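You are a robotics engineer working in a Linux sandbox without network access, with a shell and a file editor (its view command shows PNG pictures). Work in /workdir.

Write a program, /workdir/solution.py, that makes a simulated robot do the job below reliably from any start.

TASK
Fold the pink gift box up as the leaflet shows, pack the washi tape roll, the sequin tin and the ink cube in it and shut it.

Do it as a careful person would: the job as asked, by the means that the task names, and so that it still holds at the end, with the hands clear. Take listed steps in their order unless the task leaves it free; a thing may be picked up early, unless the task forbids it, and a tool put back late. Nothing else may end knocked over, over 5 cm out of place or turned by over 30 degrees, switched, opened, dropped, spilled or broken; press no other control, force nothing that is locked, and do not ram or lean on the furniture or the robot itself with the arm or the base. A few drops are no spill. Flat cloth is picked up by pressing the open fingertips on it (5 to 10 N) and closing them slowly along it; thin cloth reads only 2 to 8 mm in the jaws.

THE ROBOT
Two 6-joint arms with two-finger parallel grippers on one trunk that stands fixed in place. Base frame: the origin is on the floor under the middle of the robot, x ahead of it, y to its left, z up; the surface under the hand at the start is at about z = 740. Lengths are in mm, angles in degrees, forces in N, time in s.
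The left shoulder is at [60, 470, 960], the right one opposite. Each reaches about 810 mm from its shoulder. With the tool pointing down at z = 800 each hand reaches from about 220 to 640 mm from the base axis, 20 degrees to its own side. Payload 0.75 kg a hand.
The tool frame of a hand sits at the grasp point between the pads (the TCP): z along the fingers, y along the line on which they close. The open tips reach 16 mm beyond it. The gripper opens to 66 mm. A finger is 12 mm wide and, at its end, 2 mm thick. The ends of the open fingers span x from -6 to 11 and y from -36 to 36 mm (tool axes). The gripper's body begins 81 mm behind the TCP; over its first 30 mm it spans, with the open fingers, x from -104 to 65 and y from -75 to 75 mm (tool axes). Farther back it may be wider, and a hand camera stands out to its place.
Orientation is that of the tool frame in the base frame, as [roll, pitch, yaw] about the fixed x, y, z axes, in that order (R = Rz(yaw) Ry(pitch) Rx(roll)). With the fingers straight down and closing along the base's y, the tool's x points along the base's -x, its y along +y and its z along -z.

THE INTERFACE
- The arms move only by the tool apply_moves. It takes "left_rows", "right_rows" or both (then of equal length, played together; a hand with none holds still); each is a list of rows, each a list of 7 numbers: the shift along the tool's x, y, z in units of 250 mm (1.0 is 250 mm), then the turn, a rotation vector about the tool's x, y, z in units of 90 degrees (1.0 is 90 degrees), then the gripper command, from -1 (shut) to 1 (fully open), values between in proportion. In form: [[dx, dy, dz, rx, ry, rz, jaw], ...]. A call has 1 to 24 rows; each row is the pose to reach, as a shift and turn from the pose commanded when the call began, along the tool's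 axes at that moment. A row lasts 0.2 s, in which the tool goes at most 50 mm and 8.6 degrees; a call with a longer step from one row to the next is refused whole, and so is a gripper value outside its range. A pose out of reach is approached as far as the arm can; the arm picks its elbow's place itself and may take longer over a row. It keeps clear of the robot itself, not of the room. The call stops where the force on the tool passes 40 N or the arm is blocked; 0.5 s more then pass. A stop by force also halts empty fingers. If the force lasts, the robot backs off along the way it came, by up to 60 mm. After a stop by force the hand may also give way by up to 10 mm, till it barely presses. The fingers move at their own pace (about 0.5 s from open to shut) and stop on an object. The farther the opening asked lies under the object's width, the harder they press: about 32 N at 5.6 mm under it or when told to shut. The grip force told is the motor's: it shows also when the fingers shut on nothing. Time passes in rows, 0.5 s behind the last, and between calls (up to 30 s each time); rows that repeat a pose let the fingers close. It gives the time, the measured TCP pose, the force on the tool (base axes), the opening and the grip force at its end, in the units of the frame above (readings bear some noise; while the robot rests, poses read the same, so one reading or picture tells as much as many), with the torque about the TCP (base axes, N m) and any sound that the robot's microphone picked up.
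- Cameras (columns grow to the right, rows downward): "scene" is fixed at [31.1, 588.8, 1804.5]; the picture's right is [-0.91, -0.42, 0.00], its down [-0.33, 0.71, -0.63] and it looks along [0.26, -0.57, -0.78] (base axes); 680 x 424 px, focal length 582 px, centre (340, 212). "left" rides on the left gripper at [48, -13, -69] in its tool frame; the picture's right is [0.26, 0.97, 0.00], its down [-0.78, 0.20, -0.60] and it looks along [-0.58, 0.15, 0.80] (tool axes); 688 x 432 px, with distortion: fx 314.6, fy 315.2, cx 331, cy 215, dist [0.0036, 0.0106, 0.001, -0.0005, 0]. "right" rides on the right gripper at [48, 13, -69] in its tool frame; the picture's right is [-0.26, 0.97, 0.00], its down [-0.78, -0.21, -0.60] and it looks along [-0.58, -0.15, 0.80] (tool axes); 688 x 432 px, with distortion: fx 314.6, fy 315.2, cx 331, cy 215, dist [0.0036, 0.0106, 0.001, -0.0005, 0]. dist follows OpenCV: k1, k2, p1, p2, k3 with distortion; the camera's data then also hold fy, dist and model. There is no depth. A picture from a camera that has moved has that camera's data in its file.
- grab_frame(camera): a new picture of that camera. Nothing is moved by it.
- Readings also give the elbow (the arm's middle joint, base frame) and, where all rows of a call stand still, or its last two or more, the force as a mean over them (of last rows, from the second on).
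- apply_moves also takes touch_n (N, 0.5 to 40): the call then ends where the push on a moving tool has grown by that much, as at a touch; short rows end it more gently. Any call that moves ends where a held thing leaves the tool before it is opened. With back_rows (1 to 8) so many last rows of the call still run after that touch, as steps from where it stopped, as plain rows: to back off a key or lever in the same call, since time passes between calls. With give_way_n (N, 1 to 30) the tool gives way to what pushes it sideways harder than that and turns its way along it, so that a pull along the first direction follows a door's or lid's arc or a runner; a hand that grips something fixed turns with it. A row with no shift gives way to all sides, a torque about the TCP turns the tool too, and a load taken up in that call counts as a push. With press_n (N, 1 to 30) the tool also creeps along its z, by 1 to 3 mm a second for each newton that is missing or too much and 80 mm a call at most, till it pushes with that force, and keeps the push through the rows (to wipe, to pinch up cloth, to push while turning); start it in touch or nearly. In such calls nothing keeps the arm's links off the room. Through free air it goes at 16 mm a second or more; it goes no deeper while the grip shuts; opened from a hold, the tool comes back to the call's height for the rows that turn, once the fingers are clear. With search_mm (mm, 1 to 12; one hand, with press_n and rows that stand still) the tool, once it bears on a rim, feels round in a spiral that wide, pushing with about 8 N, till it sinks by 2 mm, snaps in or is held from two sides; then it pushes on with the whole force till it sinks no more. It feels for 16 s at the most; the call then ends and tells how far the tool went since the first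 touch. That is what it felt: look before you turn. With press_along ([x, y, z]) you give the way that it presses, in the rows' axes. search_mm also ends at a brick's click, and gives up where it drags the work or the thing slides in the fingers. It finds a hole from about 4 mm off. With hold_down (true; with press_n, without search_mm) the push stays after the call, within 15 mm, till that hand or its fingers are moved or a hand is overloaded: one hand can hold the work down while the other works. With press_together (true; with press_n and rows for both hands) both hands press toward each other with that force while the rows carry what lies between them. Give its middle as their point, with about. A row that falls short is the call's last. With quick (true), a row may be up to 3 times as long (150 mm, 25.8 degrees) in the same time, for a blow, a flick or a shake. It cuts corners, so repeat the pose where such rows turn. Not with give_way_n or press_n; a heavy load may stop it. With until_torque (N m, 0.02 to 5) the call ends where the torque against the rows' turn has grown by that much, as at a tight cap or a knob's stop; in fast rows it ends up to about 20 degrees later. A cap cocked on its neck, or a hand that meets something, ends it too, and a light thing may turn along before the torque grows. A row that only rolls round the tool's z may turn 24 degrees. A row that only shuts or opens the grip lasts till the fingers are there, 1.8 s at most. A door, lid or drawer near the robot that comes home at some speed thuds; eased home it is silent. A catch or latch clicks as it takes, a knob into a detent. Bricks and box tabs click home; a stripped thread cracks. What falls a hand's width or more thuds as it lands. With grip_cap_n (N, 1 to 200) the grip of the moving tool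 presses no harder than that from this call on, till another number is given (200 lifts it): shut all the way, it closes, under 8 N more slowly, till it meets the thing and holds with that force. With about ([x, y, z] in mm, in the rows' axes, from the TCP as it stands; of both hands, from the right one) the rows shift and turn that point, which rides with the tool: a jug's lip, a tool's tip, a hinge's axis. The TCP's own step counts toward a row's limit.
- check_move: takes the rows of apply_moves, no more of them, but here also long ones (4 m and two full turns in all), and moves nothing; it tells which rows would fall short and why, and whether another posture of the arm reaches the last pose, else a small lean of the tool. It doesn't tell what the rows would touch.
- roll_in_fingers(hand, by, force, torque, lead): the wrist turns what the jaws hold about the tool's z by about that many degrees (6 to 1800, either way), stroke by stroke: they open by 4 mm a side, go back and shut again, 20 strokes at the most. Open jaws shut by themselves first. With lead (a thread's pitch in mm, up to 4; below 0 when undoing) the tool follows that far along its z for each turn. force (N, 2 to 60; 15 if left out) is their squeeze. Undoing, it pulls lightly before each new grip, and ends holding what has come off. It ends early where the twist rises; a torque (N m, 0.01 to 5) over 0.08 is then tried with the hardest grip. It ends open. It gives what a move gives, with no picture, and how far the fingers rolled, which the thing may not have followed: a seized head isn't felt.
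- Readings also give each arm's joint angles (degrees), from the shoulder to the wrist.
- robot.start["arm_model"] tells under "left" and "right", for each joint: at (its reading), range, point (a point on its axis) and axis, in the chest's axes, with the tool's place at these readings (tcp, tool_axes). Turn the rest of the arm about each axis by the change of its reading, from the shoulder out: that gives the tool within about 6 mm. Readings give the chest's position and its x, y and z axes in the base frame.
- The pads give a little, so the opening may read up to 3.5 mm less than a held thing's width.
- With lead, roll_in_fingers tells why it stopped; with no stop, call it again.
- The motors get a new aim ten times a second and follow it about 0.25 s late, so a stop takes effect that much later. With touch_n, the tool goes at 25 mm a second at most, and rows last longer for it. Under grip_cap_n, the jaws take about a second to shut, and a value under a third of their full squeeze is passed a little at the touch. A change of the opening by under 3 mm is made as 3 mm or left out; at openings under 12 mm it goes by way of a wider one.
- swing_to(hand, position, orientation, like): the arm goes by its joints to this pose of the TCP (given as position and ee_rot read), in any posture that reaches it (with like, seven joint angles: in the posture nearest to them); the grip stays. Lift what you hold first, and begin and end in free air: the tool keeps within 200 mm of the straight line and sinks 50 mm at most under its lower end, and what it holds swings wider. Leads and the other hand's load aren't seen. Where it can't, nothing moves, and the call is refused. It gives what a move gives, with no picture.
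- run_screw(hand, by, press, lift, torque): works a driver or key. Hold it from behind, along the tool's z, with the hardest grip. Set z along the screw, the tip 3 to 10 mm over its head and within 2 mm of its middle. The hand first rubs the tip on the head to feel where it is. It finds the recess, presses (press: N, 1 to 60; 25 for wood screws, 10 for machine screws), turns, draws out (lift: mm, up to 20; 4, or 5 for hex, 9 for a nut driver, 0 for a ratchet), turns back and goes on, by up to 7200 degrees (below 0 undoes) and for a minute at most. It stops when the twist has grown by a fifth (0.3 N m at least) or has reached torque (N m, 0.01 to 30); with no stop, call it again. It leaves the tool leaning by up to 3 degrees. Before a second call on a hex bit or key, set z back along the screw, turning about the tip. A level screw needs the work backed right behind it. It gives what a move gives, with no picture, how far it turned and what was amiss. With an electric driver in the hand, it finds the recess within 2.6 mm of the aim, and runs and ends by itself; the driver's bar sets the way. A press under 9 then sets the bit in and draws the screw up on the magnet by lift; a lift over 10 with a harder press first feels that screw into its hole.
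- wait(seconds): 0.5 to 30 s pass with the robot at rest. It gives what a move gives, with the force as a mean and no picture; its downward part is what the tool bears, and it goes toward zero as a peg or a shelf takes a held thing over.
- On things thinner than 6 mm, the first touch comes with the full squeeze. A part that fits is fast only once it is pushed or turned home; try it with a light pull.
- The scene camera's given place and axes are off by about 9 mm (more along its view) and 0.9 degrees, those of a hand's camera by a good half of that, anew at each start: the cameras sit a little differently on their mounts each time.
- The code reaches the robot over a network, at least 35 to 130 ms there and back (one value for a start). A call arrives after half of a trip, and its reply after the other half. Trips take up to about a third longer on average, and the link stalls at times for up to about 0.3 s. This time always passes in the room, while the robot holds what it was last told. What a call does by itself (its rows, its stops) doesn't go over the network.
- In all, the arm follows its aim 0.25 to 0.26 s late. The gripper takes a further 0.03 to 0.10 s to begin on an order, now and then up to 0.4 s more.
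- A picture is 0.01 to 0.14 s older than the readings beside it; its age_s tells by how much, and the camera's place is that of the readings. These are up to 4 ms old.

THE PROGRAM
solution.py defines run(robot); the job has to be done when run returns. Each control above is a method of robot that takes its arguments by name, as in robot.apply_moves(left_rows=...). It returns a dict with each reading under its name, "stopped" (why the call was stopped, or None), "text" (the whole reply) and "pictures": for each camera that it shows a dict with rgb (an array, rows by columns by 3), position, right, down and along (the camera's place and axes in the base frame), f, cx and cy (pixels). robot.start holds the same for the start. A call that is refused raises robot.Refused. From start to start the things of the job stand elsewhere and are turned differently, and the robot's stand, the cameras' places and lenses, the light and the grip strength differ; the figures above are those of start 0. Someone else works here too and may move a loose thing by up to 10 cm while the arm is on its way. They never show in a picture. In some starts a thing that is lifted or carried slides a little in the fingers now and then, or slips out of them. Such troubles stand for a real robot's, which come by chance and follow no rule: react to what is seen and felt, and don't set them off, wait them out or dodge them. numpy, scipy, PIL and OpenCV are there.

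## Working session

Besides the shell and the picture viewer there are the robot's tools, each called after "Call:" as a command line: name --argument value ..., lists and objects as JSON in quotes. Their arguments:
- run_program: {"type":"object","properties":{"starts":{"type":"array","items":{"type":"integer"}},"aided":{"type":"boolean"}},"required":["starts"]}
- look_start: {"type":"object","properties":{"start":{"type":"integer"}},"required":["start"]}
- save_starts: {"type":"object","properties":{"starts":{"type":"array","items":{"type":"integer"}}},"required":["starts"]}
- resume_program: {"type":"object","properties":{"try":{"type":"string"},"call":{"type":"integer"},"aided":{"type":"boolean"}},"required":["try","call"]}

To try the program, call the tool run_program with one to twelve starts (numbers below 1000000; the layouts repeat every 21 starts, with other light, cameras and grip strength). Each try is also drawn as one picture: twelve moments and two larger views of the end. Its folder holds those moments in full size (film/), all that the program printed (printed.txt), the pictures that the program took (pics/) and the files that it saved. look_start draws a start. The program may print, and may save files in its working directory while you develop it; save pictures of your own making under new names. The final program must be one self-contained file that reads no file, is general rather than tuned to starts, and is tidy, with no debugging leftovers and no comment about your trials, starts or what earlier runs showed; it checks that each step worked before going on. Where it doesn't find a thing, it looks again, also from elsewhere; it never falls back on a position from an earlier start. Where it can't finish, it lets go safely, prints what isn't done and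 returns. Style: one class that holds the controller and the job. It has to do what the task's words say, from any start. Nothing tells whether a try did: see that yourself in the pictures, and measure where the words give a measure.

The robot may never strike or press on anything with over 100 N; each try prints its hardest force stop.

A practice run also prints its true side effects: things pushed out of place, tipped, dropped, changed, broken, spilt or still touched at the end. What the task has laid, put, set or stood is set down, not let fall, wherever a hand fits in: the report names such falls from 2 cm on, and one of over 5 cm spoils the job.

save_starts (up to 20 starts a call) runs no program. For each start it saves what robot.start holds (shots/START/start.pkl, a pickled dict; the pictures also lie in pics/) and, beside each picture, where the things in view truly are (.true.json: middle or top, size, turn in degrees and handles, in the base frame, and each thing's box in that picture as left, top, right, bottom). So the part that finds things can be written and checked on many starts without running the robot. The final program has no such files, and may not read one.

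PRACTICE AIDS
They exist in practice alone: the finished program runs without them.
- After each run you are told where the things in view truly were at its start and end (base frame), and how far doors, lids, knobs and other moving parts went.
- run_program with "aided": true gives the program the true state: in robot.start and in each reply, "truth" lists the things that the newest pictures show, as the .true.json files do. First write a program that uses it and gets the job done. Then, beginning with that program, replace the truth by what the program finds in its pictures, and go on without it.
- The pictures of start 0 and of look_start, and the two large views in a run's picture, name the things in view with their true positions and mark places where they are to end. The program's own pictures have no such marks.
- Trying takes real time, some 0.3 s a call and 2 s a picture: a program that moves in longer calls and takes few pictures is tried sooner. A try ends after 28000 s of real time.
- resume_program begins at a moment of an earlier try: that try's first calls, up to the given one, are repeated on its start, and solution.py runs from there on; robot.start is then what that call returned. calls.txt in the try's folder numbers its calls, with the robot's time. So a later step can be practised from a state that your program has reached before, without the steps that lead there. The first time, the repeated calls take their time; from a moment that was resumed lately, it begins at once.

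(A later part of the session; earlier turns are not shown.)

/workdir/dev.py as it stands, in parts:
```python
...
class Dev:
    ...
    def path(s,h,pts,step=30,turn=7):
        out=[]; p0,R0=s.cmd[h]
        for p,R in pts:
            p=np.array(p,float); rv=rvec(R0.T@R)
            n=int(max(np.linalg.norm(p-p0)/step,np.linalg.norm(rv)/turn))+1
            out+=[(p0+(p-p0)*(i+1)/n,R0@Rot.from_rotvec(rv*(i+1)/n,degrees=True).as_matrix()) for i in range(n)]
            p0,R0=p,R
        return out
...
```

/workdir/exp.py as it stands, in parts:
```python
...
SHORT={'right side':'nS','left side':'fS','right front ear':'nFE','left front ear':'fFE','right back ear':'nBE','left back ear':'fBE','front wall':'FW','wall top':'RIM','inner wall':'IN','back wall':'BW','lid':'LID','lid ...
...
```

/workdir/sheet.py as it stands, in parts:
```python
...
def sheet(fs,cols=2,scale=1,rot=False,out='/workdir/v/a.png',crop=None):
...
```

```bash
cd /workdir && cat exp.py dry.py solution.py sheet.py
```

```text
from job import *
import pickle,time,glob
np.set_printoptions(precision=1,suppress=True,linewidth=200)
class Exp(Fold):
    log=[]
    def rel(s,h): return inv(s.box)@s.tool(h)
    def tip(s,h,f=0):
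        return apply(s.rel(h),(3,f*s.reply[h+'_opening']/2,16.3))
    def say(s,h,tag="",f=0):
        r=s.reply; C=s.tool(h,s.order[h]); 
        print(f"{tag} t{r['clock']} {h[0]} tip",s.tip(h,f),'cmd-meas',s.box[:3,:3].T@(C[:3,3]-s.tool(h)[:3,3]),'dq',np.round(s.order[h]-s.q[h],2).tolist(),'F',s.box[:3,:3].T@r[h+'_contact_force'],'op',r[h+'_opening'],r['stopped'] or '',[l for l in r['text'].split('\n') if not l.startswith(('left_','right_','chest','clock','left joints','right joints'))] or '')
    def force(s,h):
        J=forward(s.chain[h],s.q[h])[1]; t=np.radians(s.order[h]-s.q[h]-s.lead[h]*.92)*STIFFNESS*1000
        return s.box[:3,:3].T@np.linalg.lstsq(J[:3,:3].T,t[:3],rcond=None)[0]
    def brief(s,h,tag='',f=0): print(tag,h[0],'tip',s.tip(h,f),'Fest',s.force(h),s.reply['stopped'] or '',end=' ')
    def look(s,h):
        v=Job.look(s,h); s.log.append(dict(view={k:x for k,x in v.items() if k not in('pink','light','grey','logs')},cam=s.camera(v),box=s.box,angles=dict(s.angles),tools={k:s.tool(k) for k in HANDS},jaw={k:s.reply[k+'_opening'] for k in HANDS},truth=s.truth)); return v
    def dump(s): s.note(); pickle.dump(s.log,open('log.pkl','wb')); pickle.dump(STATES,open('states.pkl','wb'))
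    def note(s): STATES[s.robot.n]=pickle.dumps({k:v for k,v in s.__dict__.items() if k not in('robot','reply','q','trace')})
    def move(s,*a,**k):
        s.note()
        try: Job.move(s,*a,**k)
        except Failed: print('STOP',s.robot.n,s.reply['stopped'],[l for l in s.reply['text'].split('\n') if 'reach' in l]); raise
        finally: s.note()
    def see(s,tag='',h='left'): s.look(h); s.show(f'#{s.robot.n} {tag}')
    def state(s): return dict(offset=s.offset,mount=s.mount,box=s.box,angles=s.angles,lead=s.lead,order=s.order,aimed=s.aimed,jaw=s.jaw,chain=s.chain,load=s.load)
    def keep(s,name): pickle.dump(s.state(),open(f'/workdir/st_{name}.pkl','wb')); print('KEEP',name,'call',s.robot.n)
    def setup(s):
        t=time.time(); views,place=s.survey(); E=s.calibrate(views,place)
        print('cal',[(len(e),round(float(np.median(np.abs(e))),2)) for e in E],s.box[:3,3],rotvec(s.box[:3,:3])[2].round(1),s.offset,[ (s.mount[h]-MOUNT[h])[:3,3] for h in HANDS],round(time.time()-t))
    @property
    def truth(s): return s.robot.truth
    def show(s,tag=''):
        T=s.truth
        if T is None: return
        T=T if isinstance(T,list) else T['things']
        print(tag,'TRUTH',[(t['centre'],t['yaw']-180 if t['yaw']>0 else t['yaw']+180,t['tilt']) for t in T if t['name']=='pink gift box'],{t['name'][14:]:t['now'] for t in T if 'now' in t and abs(t['now'])>1.5})
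class Wrap:
    def __init__(s,r): s.r=r; s.start=r.start; s.Refused=r.Refused; s.n=0; s.truth=r.start.get('truth')
    def __getattr__(s,k):
        f=getattr(s.r,k)
        def g(**a):
            s.n+=1; o=f(**a)
            if o.get('truth') is not None: s.truth=o['truth']
            return o
        return g
def resume(robot,name,call=25,cls=Exp):
    if name=='cal': st=pickle.load(open(f'/workdir/st_{name}.pkl','rb'))
    else: st=pickle.loads(pickle.load(open(glob.glob(f'/workdir/runs/{name}*/states.pkl')[0],'rb'))[call])
    j=cls.__new__(cls); j.robot=Wrap(robot); j.robot.n=call; j.stiction={h:STICTION.copy() for h in HANDS}; j.load={h:np.zeros(6) for h in HANDS}; j.__dict__.update(st); j.load={h:np.r_[j.load[h],0,0,0][:6] for h in HANDS}; j.q={}; j.read(robot.start); return j
STATES={}
def tipped(R,tip,f=0,opening=0):
    """tool pose (box frame) putting finger f's tip at tip"""
    return pose(np.array(tip,float)-R@np.array([3,f*opening/2,16.3]),R)
def along(d,flip):
    """tool axes in flat panel coords: z along d, y = flip*normal"""
    z=unit(np.r_[d,0]); y=flip*Z; return np.transpose([np.cross(y,z),y,z])
def fold(**k):
    return panel_poses({**FLAT,**{n.replace('_',' '):a for n,a in k.items()}})
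def corner(R,opening=66):
    """tool coords of the lower finger's lowest tip corner (inner face), and its height when the finger touches the table"""
    f=-np.sign(R[2,1]); x=8 if R[2,0]<0 else -2
    return np.array([x,f*opening/2,16.3]),abs(R[2,1])*1.6
def put(R,c,p): return pose(np.array(p,float)-R@c,R)
def check(j,free=(),tag=''):
    e,m=j.inspect(free); print(tag,'FIT',len(e),'med',np.median(np.abs(e)).round(2),j.box[:2,3],rotvec(j.box[:3,:3])[2].round(1),{n:round(float(j.angles[n]),1) for n in free},end=' '); j.show(f'#{j.robot.n}')
def true(j,name):
    T=j.truth
    if T is None: return np.nan
    T=T if isinstance(T,list) else T['things']
    name=name.replace('near','right').replace('far','left')
    return next((t['now'] for t in T if t['name'][14:]==name),np.nan)

def tell(j,h,tag,cam=None):
    r=j.reply; b=j.box[:3,:3].T
    print(tag,h[0],'tip',j.tip(h),'F',b@r[h+'_contact_force'],'M',np.round(b@r[h+'_wrist_torque'],2).tolist(),'op',r[h+'_opening'],r[h+'_grip_force'],end=' ')
    if cam: j.see(h=cam)
    else: print('#',j.robot.n)
def retruth(j,gauge=(6.6,-3.8)):
    T=j.truth
    if T is None: return
    T=T if isinstance(T,list) else T['things']
    for t in T:
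        if t['name']=='pink gift box': j.box=on_table(t['centre'][0]+gauge[0],t['centre'][1]+gauge[1],(t['yaw'])%360-180)

SHORT={'right side':'nS','left side':'fS','right front ear':'nFE','left front ear':'fFE','right back ear':'nBE','left back ear':'fBE','front wall':'FW','wall top':'RIM','inner wall':'IN','back wall':'BW','lid':'LID','lid flap':'FLAP','right lid wing':'nW','left lid wing':'fW'}
LAST={}
def things(j):
    T=j.truth
    return [] if T is None else T if isinstance(T,list) else T['things']
def changes(j):
    now={SHORT.get(t['name'][14:],t['name']):t['now'] for t in things(j) if 'now' in t}
    out=' '.join(f'{k}={v:.0f}' for k,v in now.items() if abs(v-LAST.get(k,0))>1.2)
    LAST.update({k:v for k,v in now.items() if abs(v-LAST.get(k,0))>1.2})
    for t in things(j):
        if t['name']=='pink gift box':
            b=(round(t['centre'][0]),round(t['centre'][1]),round(t['yaw']%360-180),t['tilt'])
            if b!=LAST.get('box'): out+=f' box{b}'; LAST['box']=b
    return out
def tell(j,h,tag,cam=None):
    r=j.reply; b=j.box[:3,:3].T; heard=[l for l in r['text'].split('\n') if 'sound' in l.lower() or 'click' in l.lower()]
    if cam: j.look(cam)
    print(f'#{j.robot.n}',tag,h[0],'tip',j.tip(h).round().astype(int).tolist(),'F',(b@r[h+'_contact_force']).round().astype(int).tolist(),'op',r[h+'_opening'],round(r[h+'_grip_force']),'|',changes(j),*heard)
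def settruth(j,gauge=(6.6,-3.8)):
    retruth(j,gauge)
    for n in j.angles:
        v=true(j,{'front':'front wall','rim':'wall top','inner':'inner wall','back':'back wall','flap':'lid flap'}.get(n,n).replace(' wing',' lid wing'))
        if v==v: j.angles[n]=v
    for t in things(j):
        if t['name']=='pink gift box lid' and true(j,'back wall')!=true(j,'back wall'):
            p=apply(inv(j.box),np.array(t['centre'])+[*gauge,0]); L=np.radians(t['now'])
            j.angles['back']=np.degrees(np.arctan2(p[2]-1.5,-71.5-p[1])-np.arctan2(66.6*np.sin(L),45.1+66.6*np.cos(L)))
"""kinematic dry run of solution.py: python dry.py [v]"""
import sys,os; sys.path.insert(0,'/workdir'); os.makedirs('/tmp/dry',exist_ok=True); os.chdir('/tmp/dry')
import exp,clear; from exp import *
import importlib.util,inspect as I
def where():
    return next((f'{f.function}:{f.lineno}' for f in I.stack()[2:] if f.filename.endswith(('job.py','solution.py'))),'')
class Fake:
    Refused=RuntimeError
    def __init__(s): s.start={'fake':1}; s.t=0; s.j=None; s.cap=200
    def rep(s):
        r=dict(stopped=None,text='',clock=s.t,pictures={})
        for h in HANDS: r.update({h+'_opening':45 if s.cap<20 and s.j.jaw[h]<12 else max(s.j.jaw[h],2),h+'_grip_force':0,h+'_contact_force':np.zeros(3),h+'_wrist_torque':np.zeros(3)})
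        return r
    def apply_moves(s,**k):
        s.cap=k.get('grip_cap_n',s.cap)
        for h in HANDS:
            if h+'_rows' in k:
                R=np.vstack([np.zeros(7),k[h+'_rows']]); 
                for a,b in zip(R,R[1:]):
                    d=np.linalg.norm(a[:3]-b[:3])*250; an=np.linalg.norm(rotvec(rot(a[3:6]*90).T@rot(b[3:6]*90)))
                    if d>50 or an>8.6: print('ROW TOO LONG',h,d,an)
                n=len(R)-1
        s.t+=.2*n+.5; return s.rep()
    def wait(s,seconds): s.t+=seconds; return s.rep()
F=Fake()
def read(j,r):
    F.j=j; j.reply=F.rep(); j.q={h:j.aimed[h].copy() for h in HANDS}
Job.read=read
plan0=Job.plan
def plan(j,h,path,speed):
    st=plan0(j,h,path,speed); o=HANDS[h=='left']; W={}; other=clear.cloud(o,j.tool(o,j.aimed[o]),j.jaw[o])
    for q,_,_,jaw in st[::2]+st[-1:]:
        T=j.tool(h,q)
        if T[2,3]<900:
            for k,v in clear.clearance(h,T,jaw,j.box,j.angles,getattr(j,'moving',())).items():
                if v<(1.5 if k[0]=='finger' else 6): W[k]=min(v,W.get(k,99))
        P=clear.cloud(h,T,jaw); P=P[P[:,1]<-245]
        if len(P) and P[:,2].min()<775 and not getattr(j,'picking',0): W['items','']=min(P[:,2].min()-760,W.get(('items',''),99))
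        d=clear.platform(h,T,jaw)
        if d<12: W['body','']=min(d,W.get(('body',''),99))
        d=clear.apart(other,clear.cloud(h,T,jaw))
        if d<25: W['hand','hand']=min(d,W.get(('hand','hand'),99))
    Q=np.array([x[0] for x in st])
    if Q[:,2].min()<40: W['elbow','']=Q[:,2].min()
    if W: print('!',where(),h[0],clear.worst(W,5))
    return st
Job.plan=plan
choose0=Job.choose
def choose(j,h,choices,path_for,penalty=lambda c:0):
    try: return choose0(j,h,choices,path_for,penalty)
    except Failed:
        for T in path_for(choices[0]):
            c,q=j.effort(h,[T]); print('! pose',T[:3,3],'z',T[:3,2].round(2).tolist(),'wrist d',round(np.linalg.norm(T[:3,3]-200*T[:3,2]-j.chain[h]['points'][1])),q)
        print('! limits',j.chain[h]['limits'].T.tolist()); raise
Job.choose=choose
def look(j,h): j.robot.n+=1; return None
Exp.look=look
Exp.locate=lambda j,v,free=(),**k:(np.zeros(3),None)
sp=importlib.util.spec_from_file_location('sol','/workdir/solution.py'); m=importlib.util.module_from_spec(sp); sp.loader.exec_module(m)
if len(sys.argv)<2:
    import io,contextlib
    buf=io.StringIO()
    try:
        with contextlib.redirect_stdout(buf): m.run(F)
    except Failed as e: print('FAILED',e,where()); sys.exit()
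    finally: print('\n'.join(l for l in buf.getvalue().split('\n') if 'TOO' in l or l.startswith('!')))
else: m.run(F)
print('dry ok',round(F.t))
import sys; sys.path.insert(0,'/workdir')
from exp import *
def run(robot):
    j=resume(robot,'070',452)
    try: go(j)
    finally: j.dump()
def go(j):
    def peek(h,y=-120):
        j.focus=dict(left=0,right=y); j.swing(h,j.posture(h,j.lookout(h)),66); tell(j,h,'peek',h); settruth(j)
    loud=lambda t,*hs:[tell(j,k,t,k) for k in hs]
    j.trace=lambda t,*hs:loud(t,*hs) if t in('turned','plunge','squeezed','gripped','down','lid') else [j.look(h) for h in hs]
    j.slide_to(on_table(395,25,-12)); j.let_go_of_front(); peek('left'); peek('right'); print('SHUT',j.robot.n)
    j.shut_lid(); j.park('right'); peek('left'); j.park('left'); j.read(j.robot.wait(seconds=20)); peek('right',-25)
import sys,glob
from PIL import Image,ImageDraw
def sheet(fs,cols=2,scale=1,rot=False,out='/workdir/v/a.png',crop=None):
    ims=[]
    for f in fs:
        m=Image.open(f).convert('RGB') if isinstance(f,str) else Image.fromarray(f)
        if crop: m=m.crop(crop)
        if rot: m=m.rotate(180)
        m=m.resize((int(m.width*scale),int(m.height*scale)),Image.LANCZOS)
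        if isinstance(f,str): ImageDraw.Draw(m).text((3,3),f.split('/')[-1],fill=(0,255,0))
        ims.append(m)
    w=max(m.width for m in ims);h=max(m.height for m in ims)
    W=Image.new('RGB',(w*cols,h*((len(ims)+cols-1)//cols)))
    for i,m in enumerate(ims): W.paste(m,((i%cols)*w,(i//cols)*h))
    W.save(out)
if __name__=='__main__':
    sheet(sys.argv[3:],int(sys.argv[1]),float(sys.argv[2]))
```

```bash
cd /workdir && sed -n 44,76p geo.py && cat clear.py && ls runs | tail -30 && ls shots | head -30 && ls runs/075*/ runs/075*/pics | head -60
```

```text
    R = rot(axis, degrees)
    return pose(point - R @ point, R)


def shifted(T, shift):
    return pose(shift) @ T


def blend(A, B, u):
    R = A[:3, :3] @ rot(rotvec(A[:3, :3].T @ B[:3, :3]) * u)
    return pose(A[:3, 3] + (B[:3, 3] - A[:3, 3]) * u, R)


def gap(A, B):
    """Distance and angle between two poses."""
    return (np.linalg.norm(A[:3, 3] - B[:3, 3]),
            np.linalg.norm(rotvec(A[:3, :3].T @ B[:3, :3])))


def on_table(x, y, yaw):
    return pose((x, y, TABLE_Z), rot(Z, yaw))


def aim(heading, lean, roll=0.0):
    """Fingers down, leaned towards a heading; at roll 0 the camera trails."""
    return rot(Z, heading) @ rot(Y, -lean) @ np.diag([-1.0, 1, -1]) @ rot(Z, roll)


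# ---------------------------------------------------------------- arms

JOINTS = [0, 1, 3, 4, 5, 6]


"""dev: clearance of the gripper model from card, table and the other hand"""
from geo import *
def boxpts(x,y,z,n=8):
    g=np.stack(np.meshgrid(*[np.linspace(a,b,max(2,int((b-a)/n)+1)) for a,b in (x,y,z)],indexing='ij'),-1)
    m=np.zeros(g.shape[:3],bool); m[[0,-1]]=1; m[:,[0,-1]]=1; m[:,:,[0,-1]]=1
    return g[m]
BODY={h:dict(rail=boxpts((-25,35),(-54,54),(-125,-81)),d405=boxpts((-104,-25),(-22,22),(-135,-81)),
   cam=boxpts((35,65),(-13*s-15,-13*s+15),(-100,-66)),wrist=boxpts((-30,30),(-30,30),(-260,-125),12)) for h,s in (('left',1),('right',-1))}
def fingers(op,lo=0,hi=97):
    return np.array([(x,s*(op/2+t),16.3-u) for u in np.arange(lo,hi,3.) for x in np.linspace(-2-.19*u,8.1+.21*u,4) for t in np.linspace(.3,1.6+.43*u,3) for s in (-1,1)])
def sdist(name,T,P):
    L=apply(inv(T),P); a=HULLS[name]; d=unit(np.roll(a,-1,0)-a); out=np.c_[d[:,1],-d[:,0]]
    e=(L[:,:2]@out.T-(a*out).sum(1)).max(1); h=np.abs(L[:,2]-1.5)-1.5
    return np.hypot(np.maximum(e,0),np.maximum(h,0))
def clearance(hand,T,op,box,angles,skip=()):
    """{(part,panel):mm}"""
    poses=panel_poses(angles); out={}
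    for part,P in {**BODY[hand],'finger':fingers(op,22)}.items():
        P=apply(inv(box)@T,P); out[part,'table']=P[:,2].min()
        for n,Q in poses.items():
            if n not in skip: out[part,n]=sdist(n,Q,P).min()
    return out
def cloud(hand,T,op): return apply(T,np.vstack(list(BODY[hand].values())+[fingers(op)]))
def apart(A,B):
    from scipy.spatial import cKDTree
    return cKDTree(A).query(B)[0].min()
def worst(c,n=3): return [(k[0]+'/'+k[1],round(float(v))) for k,v in sorted(c.items(),key=lambda kv:kv[1])[:n]]
def platform(hand,T,op,xp=200,zp=825):
    P=cloud(hand,T,op); return np.hypot(np.maximum(P[:,0]-xp,0),np.maximum(P[:,2]-zp,0)).min()
046_start3
047_start3
048_start3
049_start3
050_start3
051_start3
052_start3
053_start3
054_start3
055_start3
056_start3
057_start3
058_start3
059_start3
060_start3
061_start3
062_start3
063_start3
064_start3
065_start3
066_start3
067_start3
068_start3
069_start3
070_start3
071_start3
072_start3
073_start3
074_start3
075_start3
0
1
10
11
12
13
14
15
16
17
18
19
2
3
4
5
6
7
8
9
runs/075_start3/:
calls.txt
film
film.png
log.pkl
pics
printed.txt
solution.py
states.pkl

runs/075_start3/pics:
521_right.json
521_right.png
526_left.json
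526_left.png
528_right.json
528_right.png
538_right.json
538_right.png
540_right.json
540_right.png
542_right.json
542_right.png
544_right.json
544_right.png
546_right.json
546_right.png
548_right.json
548_right.png
557_left.json
557_left.png
562_right.json
562_right.png
564_left.json
564_left.png
569_left.json
569_left.png
570_right.json
570_right.png
572_left.json
572_left.png
574_left.json
574_left.png
576_left.json
576_left.png
579_left.json
579_left.png
582_left.json
582_left.png
587_right.json
587_right.png
```

```bash
cd /workdir && for r in 052 053 054 055 059 066 067 068 069 070; do echo "== $r"; cat runs/${r}_*/solution.py | sed -n 3,40p; done
```

```text
== 052
def run(robot):
    j=resume(robot,'026',35)
    try: go(j)
    finally: j.dump()
def go(j):
    fake=j.robot.start.get('fake')
    quiet=lambda *a:0
    loud=lambda t,*hs:[tell(j,k,t,k) for k in hs]
    j.trace=quiet
    def peek(h):
        j.move(**{h:[Stop(j.posture(h,j.lookout(h)),jaw=66)]}); tell(j,h,'peek',h); settruth(j)
    j.slide(on_table(411,52,3)); check(j); settruth(j)
    h='left'; j.trace=loud
    for name in ('near side','far side'):
        back=j.box[:3,1]; j.moving=(name,)
        for k in range(6):
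            a=j.angles[name]
            ok=j.pinch_up(h,name,35,45,7,20,back,*((20,8) if a<3.5 else (58-a,12))); print(ok,end=' '); peek(h)
            if j.angles[name]>22: break
        else: return
    j.trace=quiet; j.hold_floor('right',-85,14)
    for name in ('far side','near side'):
        back=j.box[:3,1]; j.moving=(name,)
        j.trace=lambda t,*hs: t=='top' and loud(t,*hs)
        j.overbend(h,name,42,45,back,163); peek(h)
        j.trace=quiet
        if j.angles[name]<70: return
    j.trace=loud
    for hand,other,end in (('left','right','front'),('right','left','back')):
        if end=='back':
            j.withdraw('right'); j.move(right=[j.posture(hand,j.lookout(hand))])
            j.hold_floor(other,40,14)
        for side in ('near','far'):
            j.moving=(f'{side} {end} ear',)
            j.fold_ear(hand,f'{side} {end} ear',157); peek(hand)
            if true(j,f'{side} {end} ear')<30: return
    j.withdraw('left')
    check(j)
== 053
def run(robot):
    j=resume(robot,'052',110)
    try: go(j)
    finally: j.dump()
def go(j):
    fake=j.robot.start.get('fake')
    quiet=lambda *a:0
    loud=lambda t,*hs:[tell(j,k,t,k) for k in hs]
    j.trace=quiet
    def peek(h):
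        j.move(**{h:[Stop(j.posture(h,j.lookout(h)),jaw=66)]}); tell(j,h,'peek',h); settruth(j)
    h='left'
    j.box=on_table(411.6,47.2,5); j.angles.update({'near side':26,'far side':25})
    for name in ('far side','near side'):
        j.moving=(name,)
        j.grip_and_turn(h,name,42,45,j.box[:3,1],120); peek(h)
    j.hold_floor('right',-30,20)
    j.trace=loud
    for name,sx in (('far side',1),('near side',-1)):
        j.moving=(name,)
        j.press_over(h,name,(sx*118,35),j.box[:3,:3]@aim(-82,30,90),160,7); peek(h)
        if j.angles[name]<70: return
    j.withdraw('right',30); j.hold_floor('right',15,20)
    for hand,other,end in (('left','right','front'),('right','left','back')):
        if end=='back':
            j.withdraw('right'); j.move(right=[j.posture(hand,j.lookout(hand))])
            j.hold_floor(other,-15,20)
        for side in ('near','far'):
            j.moving=(f'{side} {end} ear',)
            j.fold_ear(hand,f'{side} {end} ear',157); peek(hand)
            if true(j,f'{side} {end} ear')<30: return
    j.withdraw('left')
    check(j)
== 054
def run(robot):
    j=resume(robot,'053',224)
    try: go(j)
    finally: j.dump()
def go(j):
    fake=j.robot.start.get('fake')
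    quiet=lambda *a:0
    loud=lambda t,*hs:[tell(j,k,t,k) for k in hs]
    j.trace=quiet
    def peek(h):
        j.move(**{h:[Stop(j.posture(h,j.lookout(h)),jaw=66)]}); tell(j,h,'peek',h); settruth(j)
    j.angles.update({'far back ear':-36,'near back ear':95})
    j.moving=('far back ear',)
    j.fold_ear('right','far back ear',157); peek('right')
    h='left'
    j.withdraw(h); peek(h); j.moving=('inner','rim')
    for k in range(5):
        a=j.angles['inner']
        ok=j.pinch_up(h,'inner',0,43,4,0,j.box[:3,0],*((20,8) if a<3.5 else (54-a,12))); print(ok,end=' '); peek(h)
        if j.angles['inner']>19: break
    else: return
    j.hold_floor('right',-40,18)
    j.trace=lambda t,*hs:[tell(j,k,t,'scene') for k in hs]
    j.roll_front(); peek(h)
== 055
def run(robot):
    j=resume(robot,'054',239)
    try: go(j)
    finally: j.dump()
def go(j):
    fake=j.robot.start.get('fake')
    quiet=lambda *a:0
    loud=lambda t,*hs:[tell(j,k,t,k) for k in hs]
    j.trace=lambda t,*hs: t=='up' and loud(t,*hs)
    def peek(h):
        j.move(**{h:[Stop(j.posture(h,j.lookout(h)),jaw=66)]}); tell(j,h,'peek',h); settruth(j)
    h='left'
    j.moving=('inner','rim')
    for k in range(4):
        a=j.angles['inner']+j.angles['rim']
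        ok=j.pinch_up(h,'rim',0,49.5,5,0,j.box[:3,0],*((36,8) if a<3.5 else (56-a,12))); print(ok,end=' '); peek(h)
        if j.angles['inner']+j.angles['rim']>19: break
    else: return
    j.hold_floor('right',-40,18)
    j.trace=lambda t,*hs:[tell(j,k,t,'right') for k in hs]
    j.roll_front(); peek(h)
== 059
def run(robot):
    j=resume(robot,'058',297)
    try: go(j)
    finally: j.dump()
def go(j):
    fake=j.robot.start.get('fake')
    def peek(h):
        j.move(**{h:[Stop(j.posture(h,j.lookout(h)),jaw=66)]}); tell(j,h,'peek',h); settruth(j)
    h='left'; B=j.box[:3,:3]; j.moving=('front','rim','inner')
    def at(y,z,lean=0): return j.box@finger_at(tool_axes(-Z*cos(lean)-Y*sin(lean),Y*cos(lean)-Z*sin(lean),-X),(0,y,z))
    def do(tag,*p,**k):
        j.move(speed=50,**k,**{h:list(p)}); tell(j,h,tag,'right')
        return true(j,'wall top')>84
    pin=j.tool('right')
    ok=do('grip+down',Stop(at(68,12),B@(0,4,-22)),rest=5)
    if not ok: ok=do('cap 10',Stop(at(68,11),B@(0,4,-22)),rest=5,options=dict(grip_cap_n=10))
    if not ok: ok=do('cap 5',Stop(at(68,9),B@(0,8,-22)),rest=5,options=dict(grip_cap_n=5))
    do('relax',at(68,10),right=[Stop(pin,B@(0,0,-20))])
    do('open',Stop(at(66,12),jaw=24),at(66,60),options=dict(grip_cap_n=200))
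    do('over',Stop(at(66,56),jaw=0))
    do('press',at(66,50),Stop(at(66,48),-20*Z),rest=4)
    do('up',at(66,50),at(66,80))
    j.withdraw('right'); peek('right')
== 066
def run(robot):
    j=resume(robot,'059',316)
    try: go(j)
    finally: j.dump()
def go(j):
    def peek(h):
        j.move(**{h:[Stop(j.posture(h,j.lookout(h)),jaw=66)]}); tell(j,h,'peek',h); settruth(j)
    j.trace=lambda t,*hs:[tell(j,k,t,k) for k in hs]
    tell(j,'right','start','right'); settruth(j); print('!',j.box[:2,3],rotvec(j.box[:3,:3])[2],j.angles)
    j.take_front(); j.slide_to(on_table(415,60,0)); j.trace('slid','left')
    j.raise_back(); j.trace('rest','right'); settruth(j)
    j.slide_to(on_table(425,45,-18)); j.trace('slid','right'); settruth(j)
    for w in ('near wing','far wing'):
        j.turn_leaf(w,-200,20,-Y,(52,),138); j.trace('rest','right'); settruth(j)
    j.slide_to(on_table(410,40,5)); j.trace('slid','right'); settruth(j)
    j.turn_leaf('flap',-10,14,-X,range(10,51,10),105,(15,12)); j.trace('rest','right'); settruth(j)
    j.peg_flap(168); j.trace('rest','right')
== 067
def run(robot):
    j=resume(robot,'066',317)
    try: go(j)
    finally: j.dump()
def go(j):
    def peek(h):
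        j.move(**{h:[Stop(j.posture(h,j.lookout(h)),jaw=66)]}); tell(j,h,'peek',h); settruth(j)
    j.trace=lambda t,*hs:[tell(j,k,t,k) for k in hs]
    j.take_front(); j.slide_to(on_table(415,60,0)); j.trace('slid','left')
    j.raise_back(on_table(410,0,0)); j.trace('rest','right'); settruth(j)
    for w,g in (('near wing',(440,10,0)),('far wing',(400,10,-18))):
        j.move(right=[shifted(j.tool('right'),(0,-30,60))])
        j.slide_to(on_table(*g)); j.trace('slid','right'); settruth(j)
        j.turn_leaf(w,-200,20,-Y,(45,52),138); j.trace('rest','right'); settruth(j)
    j.move(right=[shifted(j.tool('right'),(0,-30,60))])
    j.slide_to(on_table(410,10,0)); j.trace('slid','right'); settruth(j)
    j.turn_leaf('flap',-10,14,-X,range(10,51,10),105,(15,12)); j.trace('rest','right'); settruth(j)
    j.peg_flap(168); j.trace('rest','right')
== 068
def run(robot):
    j=resume(robot,'067',350)
    try: go(j)
    finally: j.dump()
def go(j):
    def peek(h,y=-120):
        j.focus=dict(left=0,right=y); j.swing(h,j.posture(h,j.lookout(h)),66); tell(j,h,'peek',h); settruth(j)
    loud=lambda t,*hs:[tell(j,k,t,k) for k in hs]
    j.trace=lambda t,*hs:loud(t,*hs) if t in('turned','plunge','squeezed','gripped','down','lid') else [j.look(h) for h in hs]
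    for w,g in (('near wing',(445,10,5)),('far wing',(400,10,-24))):
        peek('right'); j.slide_to(on_table(*g)); peek('right')
        j.turn_leaf(w,-195,21,-Y,(44,),138)
    peek('right'); j.slide_to(on_table(410,10,0)); peek('right')
    j.turn_leaf('flap',-10,14,-X,range(10,51,10),105,(12,12)); peek('right')
    j.peg_flap(168); peek('right')
    j.slide_to(on_table(395,25,-12)); j.let_go_of_front(); peek('left'); j.park('left'); print('PACK',j.robot.n)
    for c,yaw,w,sq,spot in (((380,-333),0,49,0,(-25,-24)),((453,-317),0,42,0,(32,18)),((537,-336),-82,35,1,(-32,28))):
        j.swing('right',j.posture('right',j.viewpoint('right',np.r_[c,750],aim(25,12),260)),66); j.look('right')
        j.pack(np.array(c)+(6.6,-3.8),yaw,w,sq,spot)
        j.look('right'); print([(t['name'],apply(inv(j.box),np.array(t['centre'])+(6.6,-3.8,0)).round()) for t in things(j) if t['name'] in('washi tape roll','sequin tin','ink cube')])
    peek('right'); print('SHUT',j.robot.n); j.hold_rim(20); j.shut_lid(); j.withdraw('left'); j.park('right'); peek('left'); j.park('left'); peek('right',-25)
== 069
def run(robot):
    j=resume(robot,'068',397)
    try: go(j)
    finally: j.dump()
def go(j):
    def peek(h,y=-120):
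        j.focus=dict(left=0,right=y); j.swing(h,j.posture(h,j.lookout(h)),66); tell(j,h,'peek',h); settruth(j)
    loud=lambda t,*hs:[tell(j,k,t,k) for k in hs]
    j.trace=lambda t,*hs:loud(t,*hs) if t in('turned','plunge','squeezed','gripped','down','lid') else [j.look(h) for h in hs]
    j.turn_leaf('flap',-10,14,-X,range(10,51,10),112,(12,12)); peek('right')
    print('PEG',j.robot.n); j.peg_flap(166); peek('right')
    if not j.robot.start.get('fake') and not 95<true(j,'flap' and 'lid flap')<115: return
    Exp.settling=lambda j,h,e,a: print('  settle',e,round(a,1),np.round(j.order[h]-j.q[h],2).tolist()) if j.robot.n<475 else 0
    j.slide_to(on_table(395,25,-12)); j.let_go_of_front(); peek('left'); j.park('left'); print('PACK',j.robot.n)
    for c,yaw,w,sq,spot in (((380,-333),0,49,0,(-25,-24)),((453,-317),0,42,0,(32,18)),((537,-336),-82,35,1,(-32,28))):
        j.swing('right',j.posture('right',j.viewpoint('right',np.r_[c,750],aim(25,12),260)),66); j.look('right')
        j.pack(np.array(c)+(6.6,-3.8),yaw,w,sq,spot)
        j.look('right'); print([(t['name'],apply(inv(j.box),np.array(t['centre'])+(6.6,-3.8,0)).round()) for t in things(j) if t['name'] in('washi tape roll','sequin tin','ink cube')])
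    peek('right'); print('SHUT',j.robot.n); j.hold_rim(20); j.shut_lid(); j.withdraw('left'); j.park('right'); peek('left'); j.park('left'); peek('right',-25)
== 070
def run(robot):
    j=resume(robot,'068',393)
    try: go(j)
    finally: j.dump()
def go(j):
    def peek(h,y=-120):
        j.focus=dict(left=0,right=y); j.swing(h,j.posture(h,j.lookout(h)),66); tell(j,h,'peek',h); settruth(j)
    loud=lambda t,*hs:[tell(j,k,t,k) for k in hs]
    j.trace=lambda t,*hs:loud(t,*hs) if t in('turned','plunge','squeezed','down','lid') else [j.look(h) for h in hs]
    j.slide_to(on_table(420,30,-24)); peek('right')
    j.overbend('far wing',-205,37,-Y,(68,),158); peek('right')
    j.overbend('near wing',-205,37,-Y,(68,),158); peek('right')
    j.slide_to(on_table(410,10,0)); peek('right')
    j.turn_leaf('flap',-10,14,-X,range(10,51,10),112,(12,12)); peek('right')
    j.overbend('flap',0,35,-X,(0,10,20,30,40),165); peek('right')
```

```bash
cd /workdir && cat > lg.py <<'E'
from exp import *
def load(r): return pickle.load(open(glob.glob(f'/workdir/runs/{r}_*/log.pkl')[0],'rb'))
def tr(e):
    T=e['truth']; T=[] if T is None else T if isinstance(T,list) else T['things']
    return T
if __name__=='__main__':
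    import sys
    for r in sys.argv[1:]:
        for i,e in enumerate(load(r)):
            print(r,i,e['view']['hand'],apply(inv(e['box']),e['cam'][:3,3]).round(),{SHORT.get(t['name'][14:],t['name']):round(t['now']) for t in tr(e) if 'now' in t and abs(t['now'])>2})
E
python lg.py 053 | tail -32; python - <<'E'
import sys; sys.path.insert(0,'/workdir')
from lg import *
e=load('068')[-1]
for t in tr(e): print(t)
E
```

```text
053 0 left [-121.  182.  220.] {'nS': 26}
053 1 left [-121.  182.  218.] {'nS': 64}
053 2 left [124.  96.  97.] {'fS': 101, 'nS': 64}
053 3 left [96. 96. 95.] {'fS': 135, 'nS': 64}
053 4 left [ 95. 103.  86.] {'fFE': -18, 'fS': 143, 'fBE': -18, 'nS': 64}
053 5 left [84. 95. 81.] {'fFE': -69, 'fS': 159, 'fBE': -71, 'nS': 64}
053 6 left [-121.  182.  219.] {'fS': 91, 'nS': 64, 'fBE': -36, 'fFE': -34}
053 7 left [-53.  96. 100.] {'nS': 91, 'fS': 91, 'fBE': -36, 'fFE': -34}
053 8 left [-28.  96.  96.] {'nS': 129, 'fS': 91, 'fBE': -36, 'fFE': -34}
053 9 left [-27.  86.  82.] {'nS': 144, 'nFE': -20, 'nBE': -20, 'fS': 91, 'fBE': -36, 'fFE': -34}
053 10 left [ -5. 100.  79.] {'nFE': -66, 'nS': 158, 'nBE': -67, 'fS': 90, 'fBE': -36, 'fFE': -34}
053 11 left [-120.  183.  218.] {'nS': 94, 'fS': 90, 'nBE': -39, 'fBE': -36, 'nFE': -37, 'fFE': -34}
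053 12 left [-95. 186.  24.] {'nFE': 54, 'nS': 92, 'fS': 90, 'fFE': -34, 'nBE': -39, 'fBE': -36}
053 13 left [-85. 146.  23.] {'nFE': 119, 'nS': 91, 'fS': 90, 'fFE': -34, 'nBE': -39, 'fBE': -36}
053 14 left [-91. 124.  23.] {'nFE': 159, 'nS': 91, 'fS': 90, 'fFE': -34, 'nBE': -39, 'fBE': -36}
053 15 left [-90. 123.  26.] {'nFE': 159, 'nS': 92, 'fS': 90, 'fFE': -34, 'nBE': -39, 'fBE': -36}
053 16 left [-121.  183.  216.] {'nFE': 94, 'nS': 92, 'fS': 90, 'fFE': -34, 'nBE': -39, 'fBE': -36}
053 17 left [ 60. 183.  30.] {'fFE': 61, 'nFE': 94, 'nS': 92, 'fS': 91, 'nBE': -39, 'fBE': -36}
053 18 left [ 49. 145.  32.] {'fFE': 119, 'fS': 88, 'nFE': 94, 'nS': 92, 'nBE': -39, 'fBE': -36}
053 19 left [ 58. 124.  31.] {'fFE': 160, 'fS': 90, 'nFE': 94, 'nS': 92, 'fBE': -36, 'nBE': -39}
053 20 left [ 57. 125.  28.] {'fFE': 159, 'fS': 94, 'nFE': 94, 'nS': 92, 'nBE': -39, 'fBE': -36}
053 21 left [-120.  182.  218.] {'nFE': 94, 'nS': 92, 'fFE': 94, 'fS': 91, 'nBE': -39, 'fBE': -36}
053 22 right [ -89. -194.   34.] {'nBE': 57, 'nS': 91, 'fS': 91, 'nFE': 94, 'fFE': 94, 'fBE': -36}
053 23 right [ -79. -153.   33.] {'nBE': 121, 'nS': 90, 'fS': 91, 'nFE': 94, 'fFE': 94, 'fBE': -36}
053 24 right [ -85. -130.   32.] {'nBE': 161, 'nS': 92, 'fS': 91, 'nFE': 94, 'fFE': 94, 'fBE': -36}
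053 25 right [ -84. -131.   32.] {'nBE': 160, 'nS': 91, 'fS': 91, 'nFE': 94, 'fFE': 94, 'fBE': -36}
053 26 right [-118. -186.  225.] {'nS': 91, 'nBE': 95, 'fS': 91, 'nFE': 94, 'fFE': 94, 'fBE': -36}
{'name': 'pink gift box', 'centre': [388.0, 309.0, 741.0], 'size': [163.0, 143.0, 3.0], 'yaw': 170.0, 'tilt': 0, 'foot_top_z': [740.0, 743.0]}
{'name': 'washi tape roll', 'centre': [359.0, 4.0, 750.0], 'size': [49.0, 49.0, 20.0], 'yaw': -46.0, 'tilt': 0, 'foot_top_z': [740.0, 760.0]}
{'name': 'sequin tin', 'centre': [421.0, 37.0, 750.0], 'size': [42.0, 42.0, 20.0], 'yaw': -40.0, 'tilt': 0, 'foot_top_z': [740.0, 760.0]}
{'name': 'ink cube', 'centre': [361.0, 60.0, 750.0], 'size': [35.0, 35.0, 20.0], 'yaw': -10.0, 'tilt': 0, 'foot_top_z': [740.0, 760.0]}
{'name': 'pink gift box right side', 'centre': [309.0, 324.0, 764.0], 'moves': 'turns', 'axis': [0.18, 0.98, 0.0], 'pivot': [308.0, 324.0, 741.0], 'now': 91.5, 'shut_open': [90.0, 0.0]}
{'name': 'pink gift box right back ear', 'centre': [322.0, 254.0, 763.0], 'handles': [[341.0, 252.0, 759.0]], 'moves': 'turns', 'axis': [0.03, 0.0, 1.0], 'pivot': [297.0, 257.0, 765.0], 'now': 93.9, 'shut_open': [90.0, 0.0]}
{'name': 'pink gift box wall top', 'centre': [400.0, 377.0, 786.0], 'moves': 'turns', 'axis': [0.98, -0.18, 0.0], 'pivot': [401.0, 380.0, 786.0], 'now': 92.2, 'shut_open': [90.0, 0.0]}
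{'name': 'pink gift box right lid wing', 'centre': [280.0, 159.0, 799.0], 'handles': [[277.0, 156.0, 814.0]], 'moves': 'turns', 'axis': [0.15, 0.85, -0.51], 'pivot': [282.0, 152.0, 783.0], 'now': 79.6, 'shut_open': [90.0, 0.0]}
{'name': 'pink gift box inner wall', 'centre': [400.0, 373.0, 764.0], 'handles': [[400.0, 373.0, 750.0]], 'moves': 'turns', 'axis': [0.98, -0.18, 0.0], 'pivot': [400.0, 373.0, 786.0], 'now': 86.9, 'shut_open': [90.0, 0.0]}
{'name': 'pink gift box front wall', 'centre': [401.0, 380.0, 764.0], 'moves': 'turns', 'axis': [0.98, -0.18, 0.0], 'pivot': [401.0, 380.0, 741.0], 'now': 89.4, 'shut_open': [90.0, 0.0]}
{'name': 'pink gift box left back ear', 'centre': [431.0, 233.0, 764.0], 'handles': [[413.0, 237.0, 755.0]], 'moves': 'turns', 'axis': [0.0, 0.0, -1.0], 'pivot': [456.0, 228.0, 765.0], 'now': 92.5, 'shut_open': [90.0, 0.0]}
{'name': 'pink gift box back wall', 'centre': [372.0, 217.0, 745.0], 'moves': 'turns', 'axis': [-0.98, 0.18, 0.0], 'pivot': [376.0, 239.0, 741.0], 'now': 10.1, 'shut_open': [90.0, 0.0]}
{'name': 'pink gift box lid', 'centre': [357.0, 139.0, 783.0], 'moves': 'turns', 'axis': [-0.98, 0.18, 0.0], 'pivot': [368.0, 195.0, 749.0], 'now': 20.4, 'shut_open': [90.0, 0.0]}
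{'name': 'pink gift box lid flap', 'centre': [347.0, 82.0, 835.0], 'handles': [[347.0, 82.0, 846.0]], 'moves': 'turns', 'axis': [-0.98, 0.18, 0.0], 'pivot': [347.0, 82.0, 817.0], 'now': 58.8, 'shut_open': [90.0, 0.0]}
{'name': 'pink gift box left side', 'centre': [468.0, 295.0, 764.0], 'moves': 'turns', 'axis': [-0.18, -0.98, 0.0], 'pivot': [468.0, 295.0, 741.0], 'now': 90.2, 'shut_open': [90.0, 0.0]}
{'name': 'pink gift box left lid wing', 'centre': [437.0, 130.0, 799.0], 'handles': [[439.0, 127.0, 814.0]], 'moves': 'turns', 'axis': [-0.15, -0.85, 0.51], 'pivot': [433.0, 125.0, 783.0], 'now': 79.2, 'shut_open': [90.0, 0.0]}
```

```bash
cd /workdir && python - <<'E'
from lg import *
from sheet import sheet
L=load('053'); M=load('075'); N=load('070')
print(len(M),len(N))
sheet([L[1]['view']['rgb'],L[11]['view']['rgb'],L[26]['view']['rgb'],N[-1]['view']['rgb'],M[2]['view']['rgb'],M[-1]['view']['rgb']],2,1.3,rot=True)
E
```

```text
19 24
```

View /workdir/v/a.png

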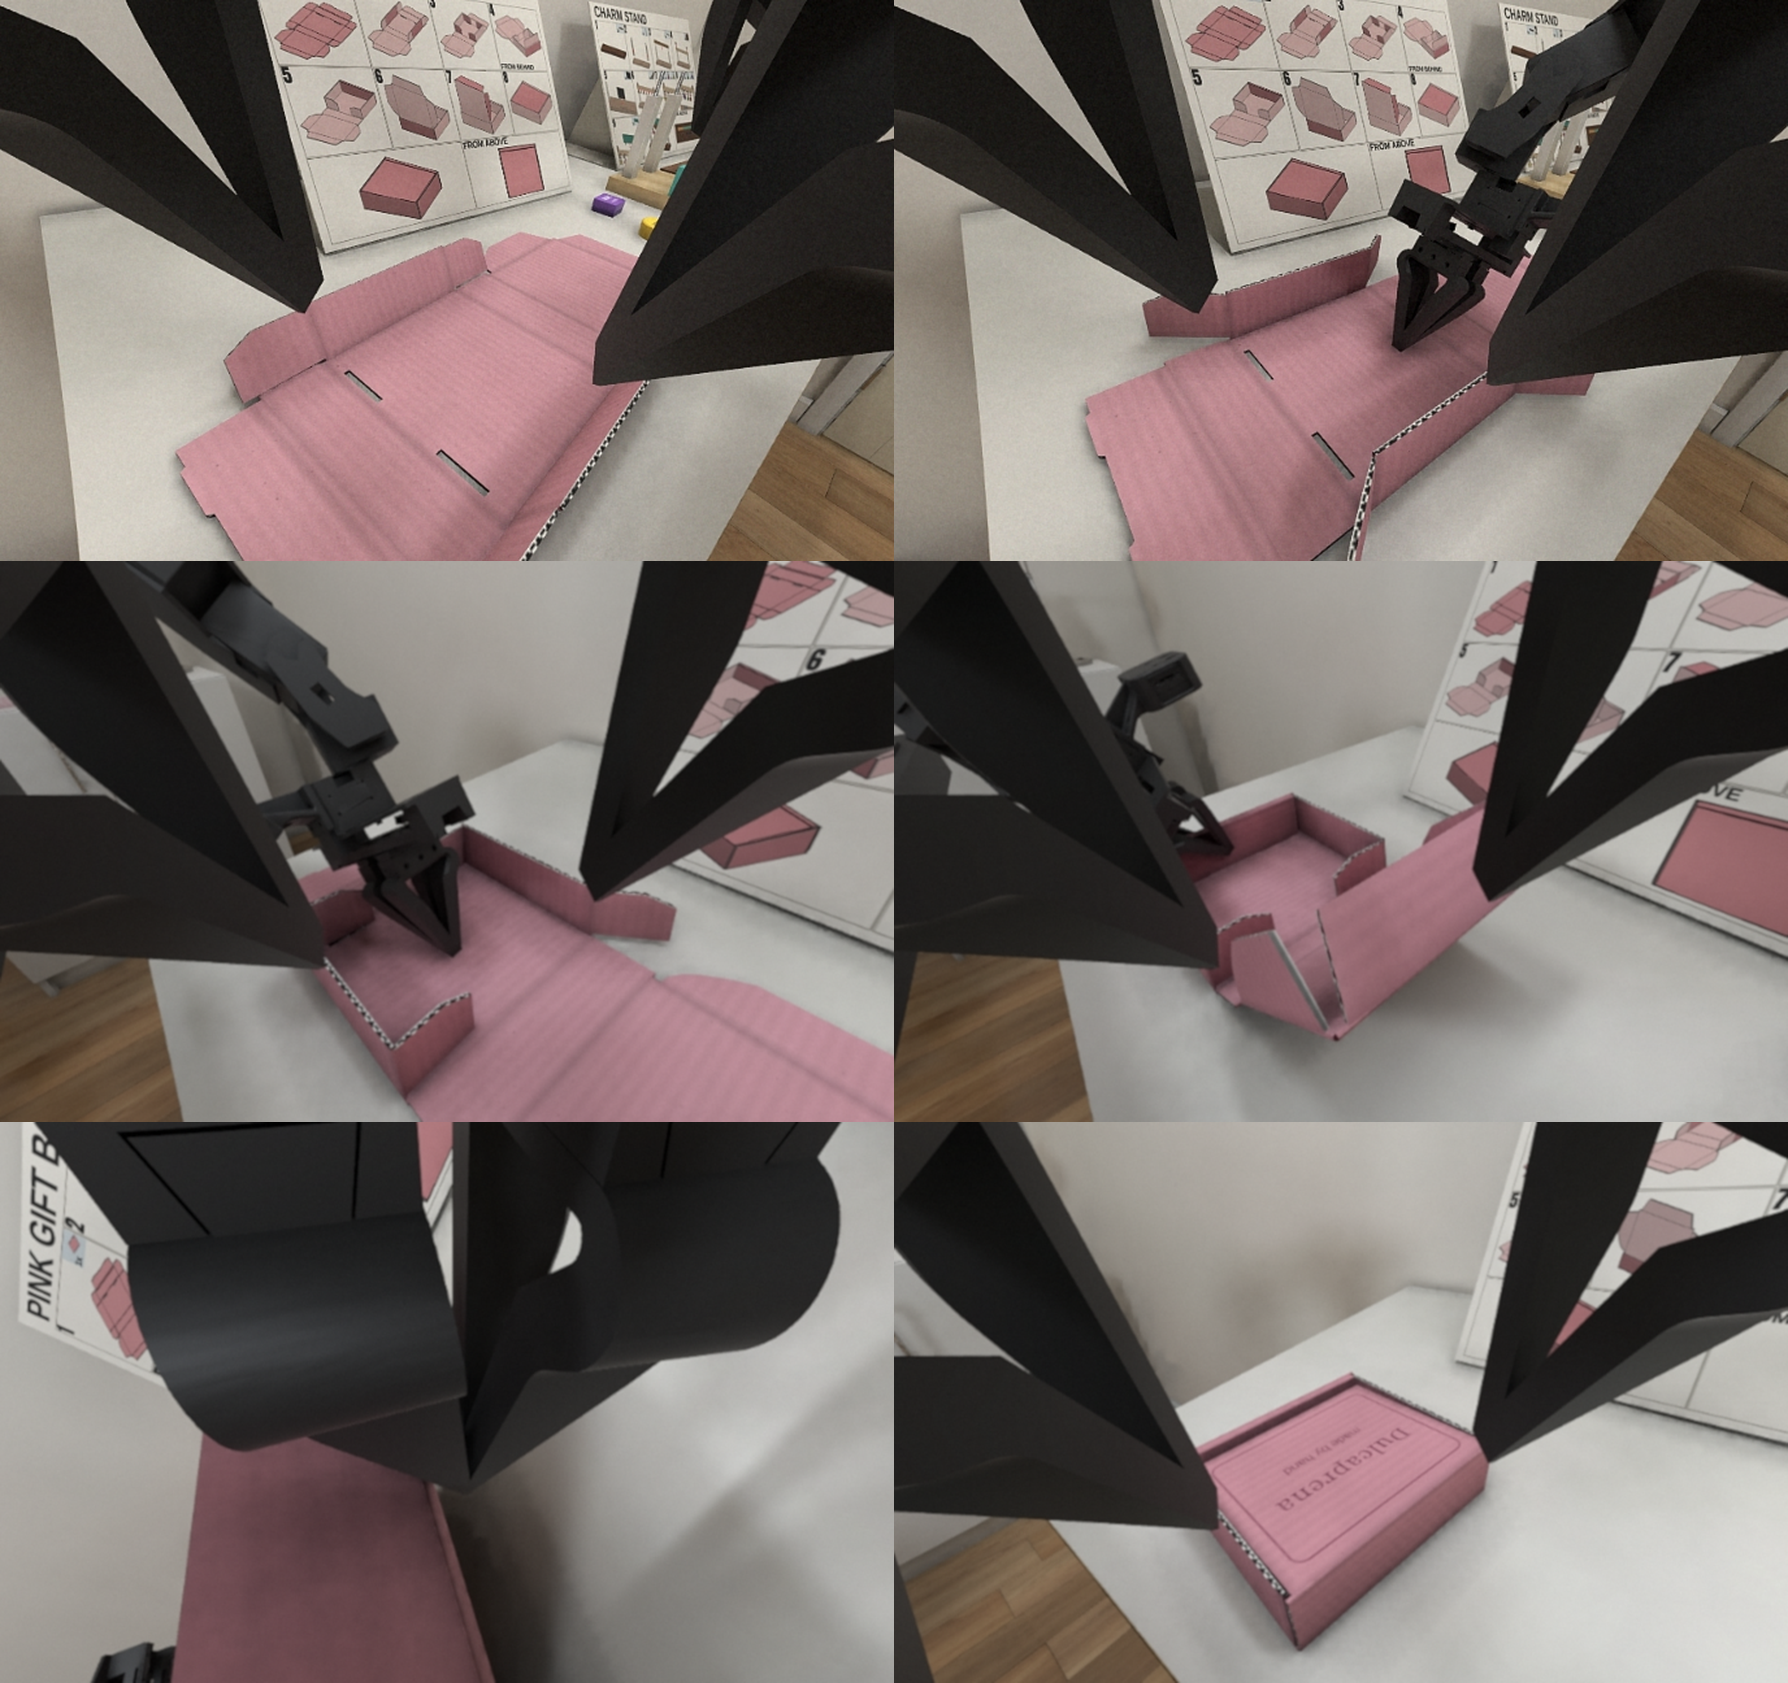

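```bash
cd /workdir && python - <<'E'
from lg import *
from sheet import sheet
L=load('053'); N=load('070')
ims=[]
for e,(x,y) in ((L[11],(300,20)),(L[11],(400,130)),(L[26],(270,40)),(N[-1],(250,60))):
    v=analyse(e['view']); c=(slice(y,y+130),slice(x,x+210))
    ims+=[e['view']['rgb'][c].copy(),np.uint8(np.dstack([np.clip(v['pink'][c]*170+30,0,255)]*3))]
sheet(ims,2,3.6,rot=True)
E
```

```text
(no output)
```

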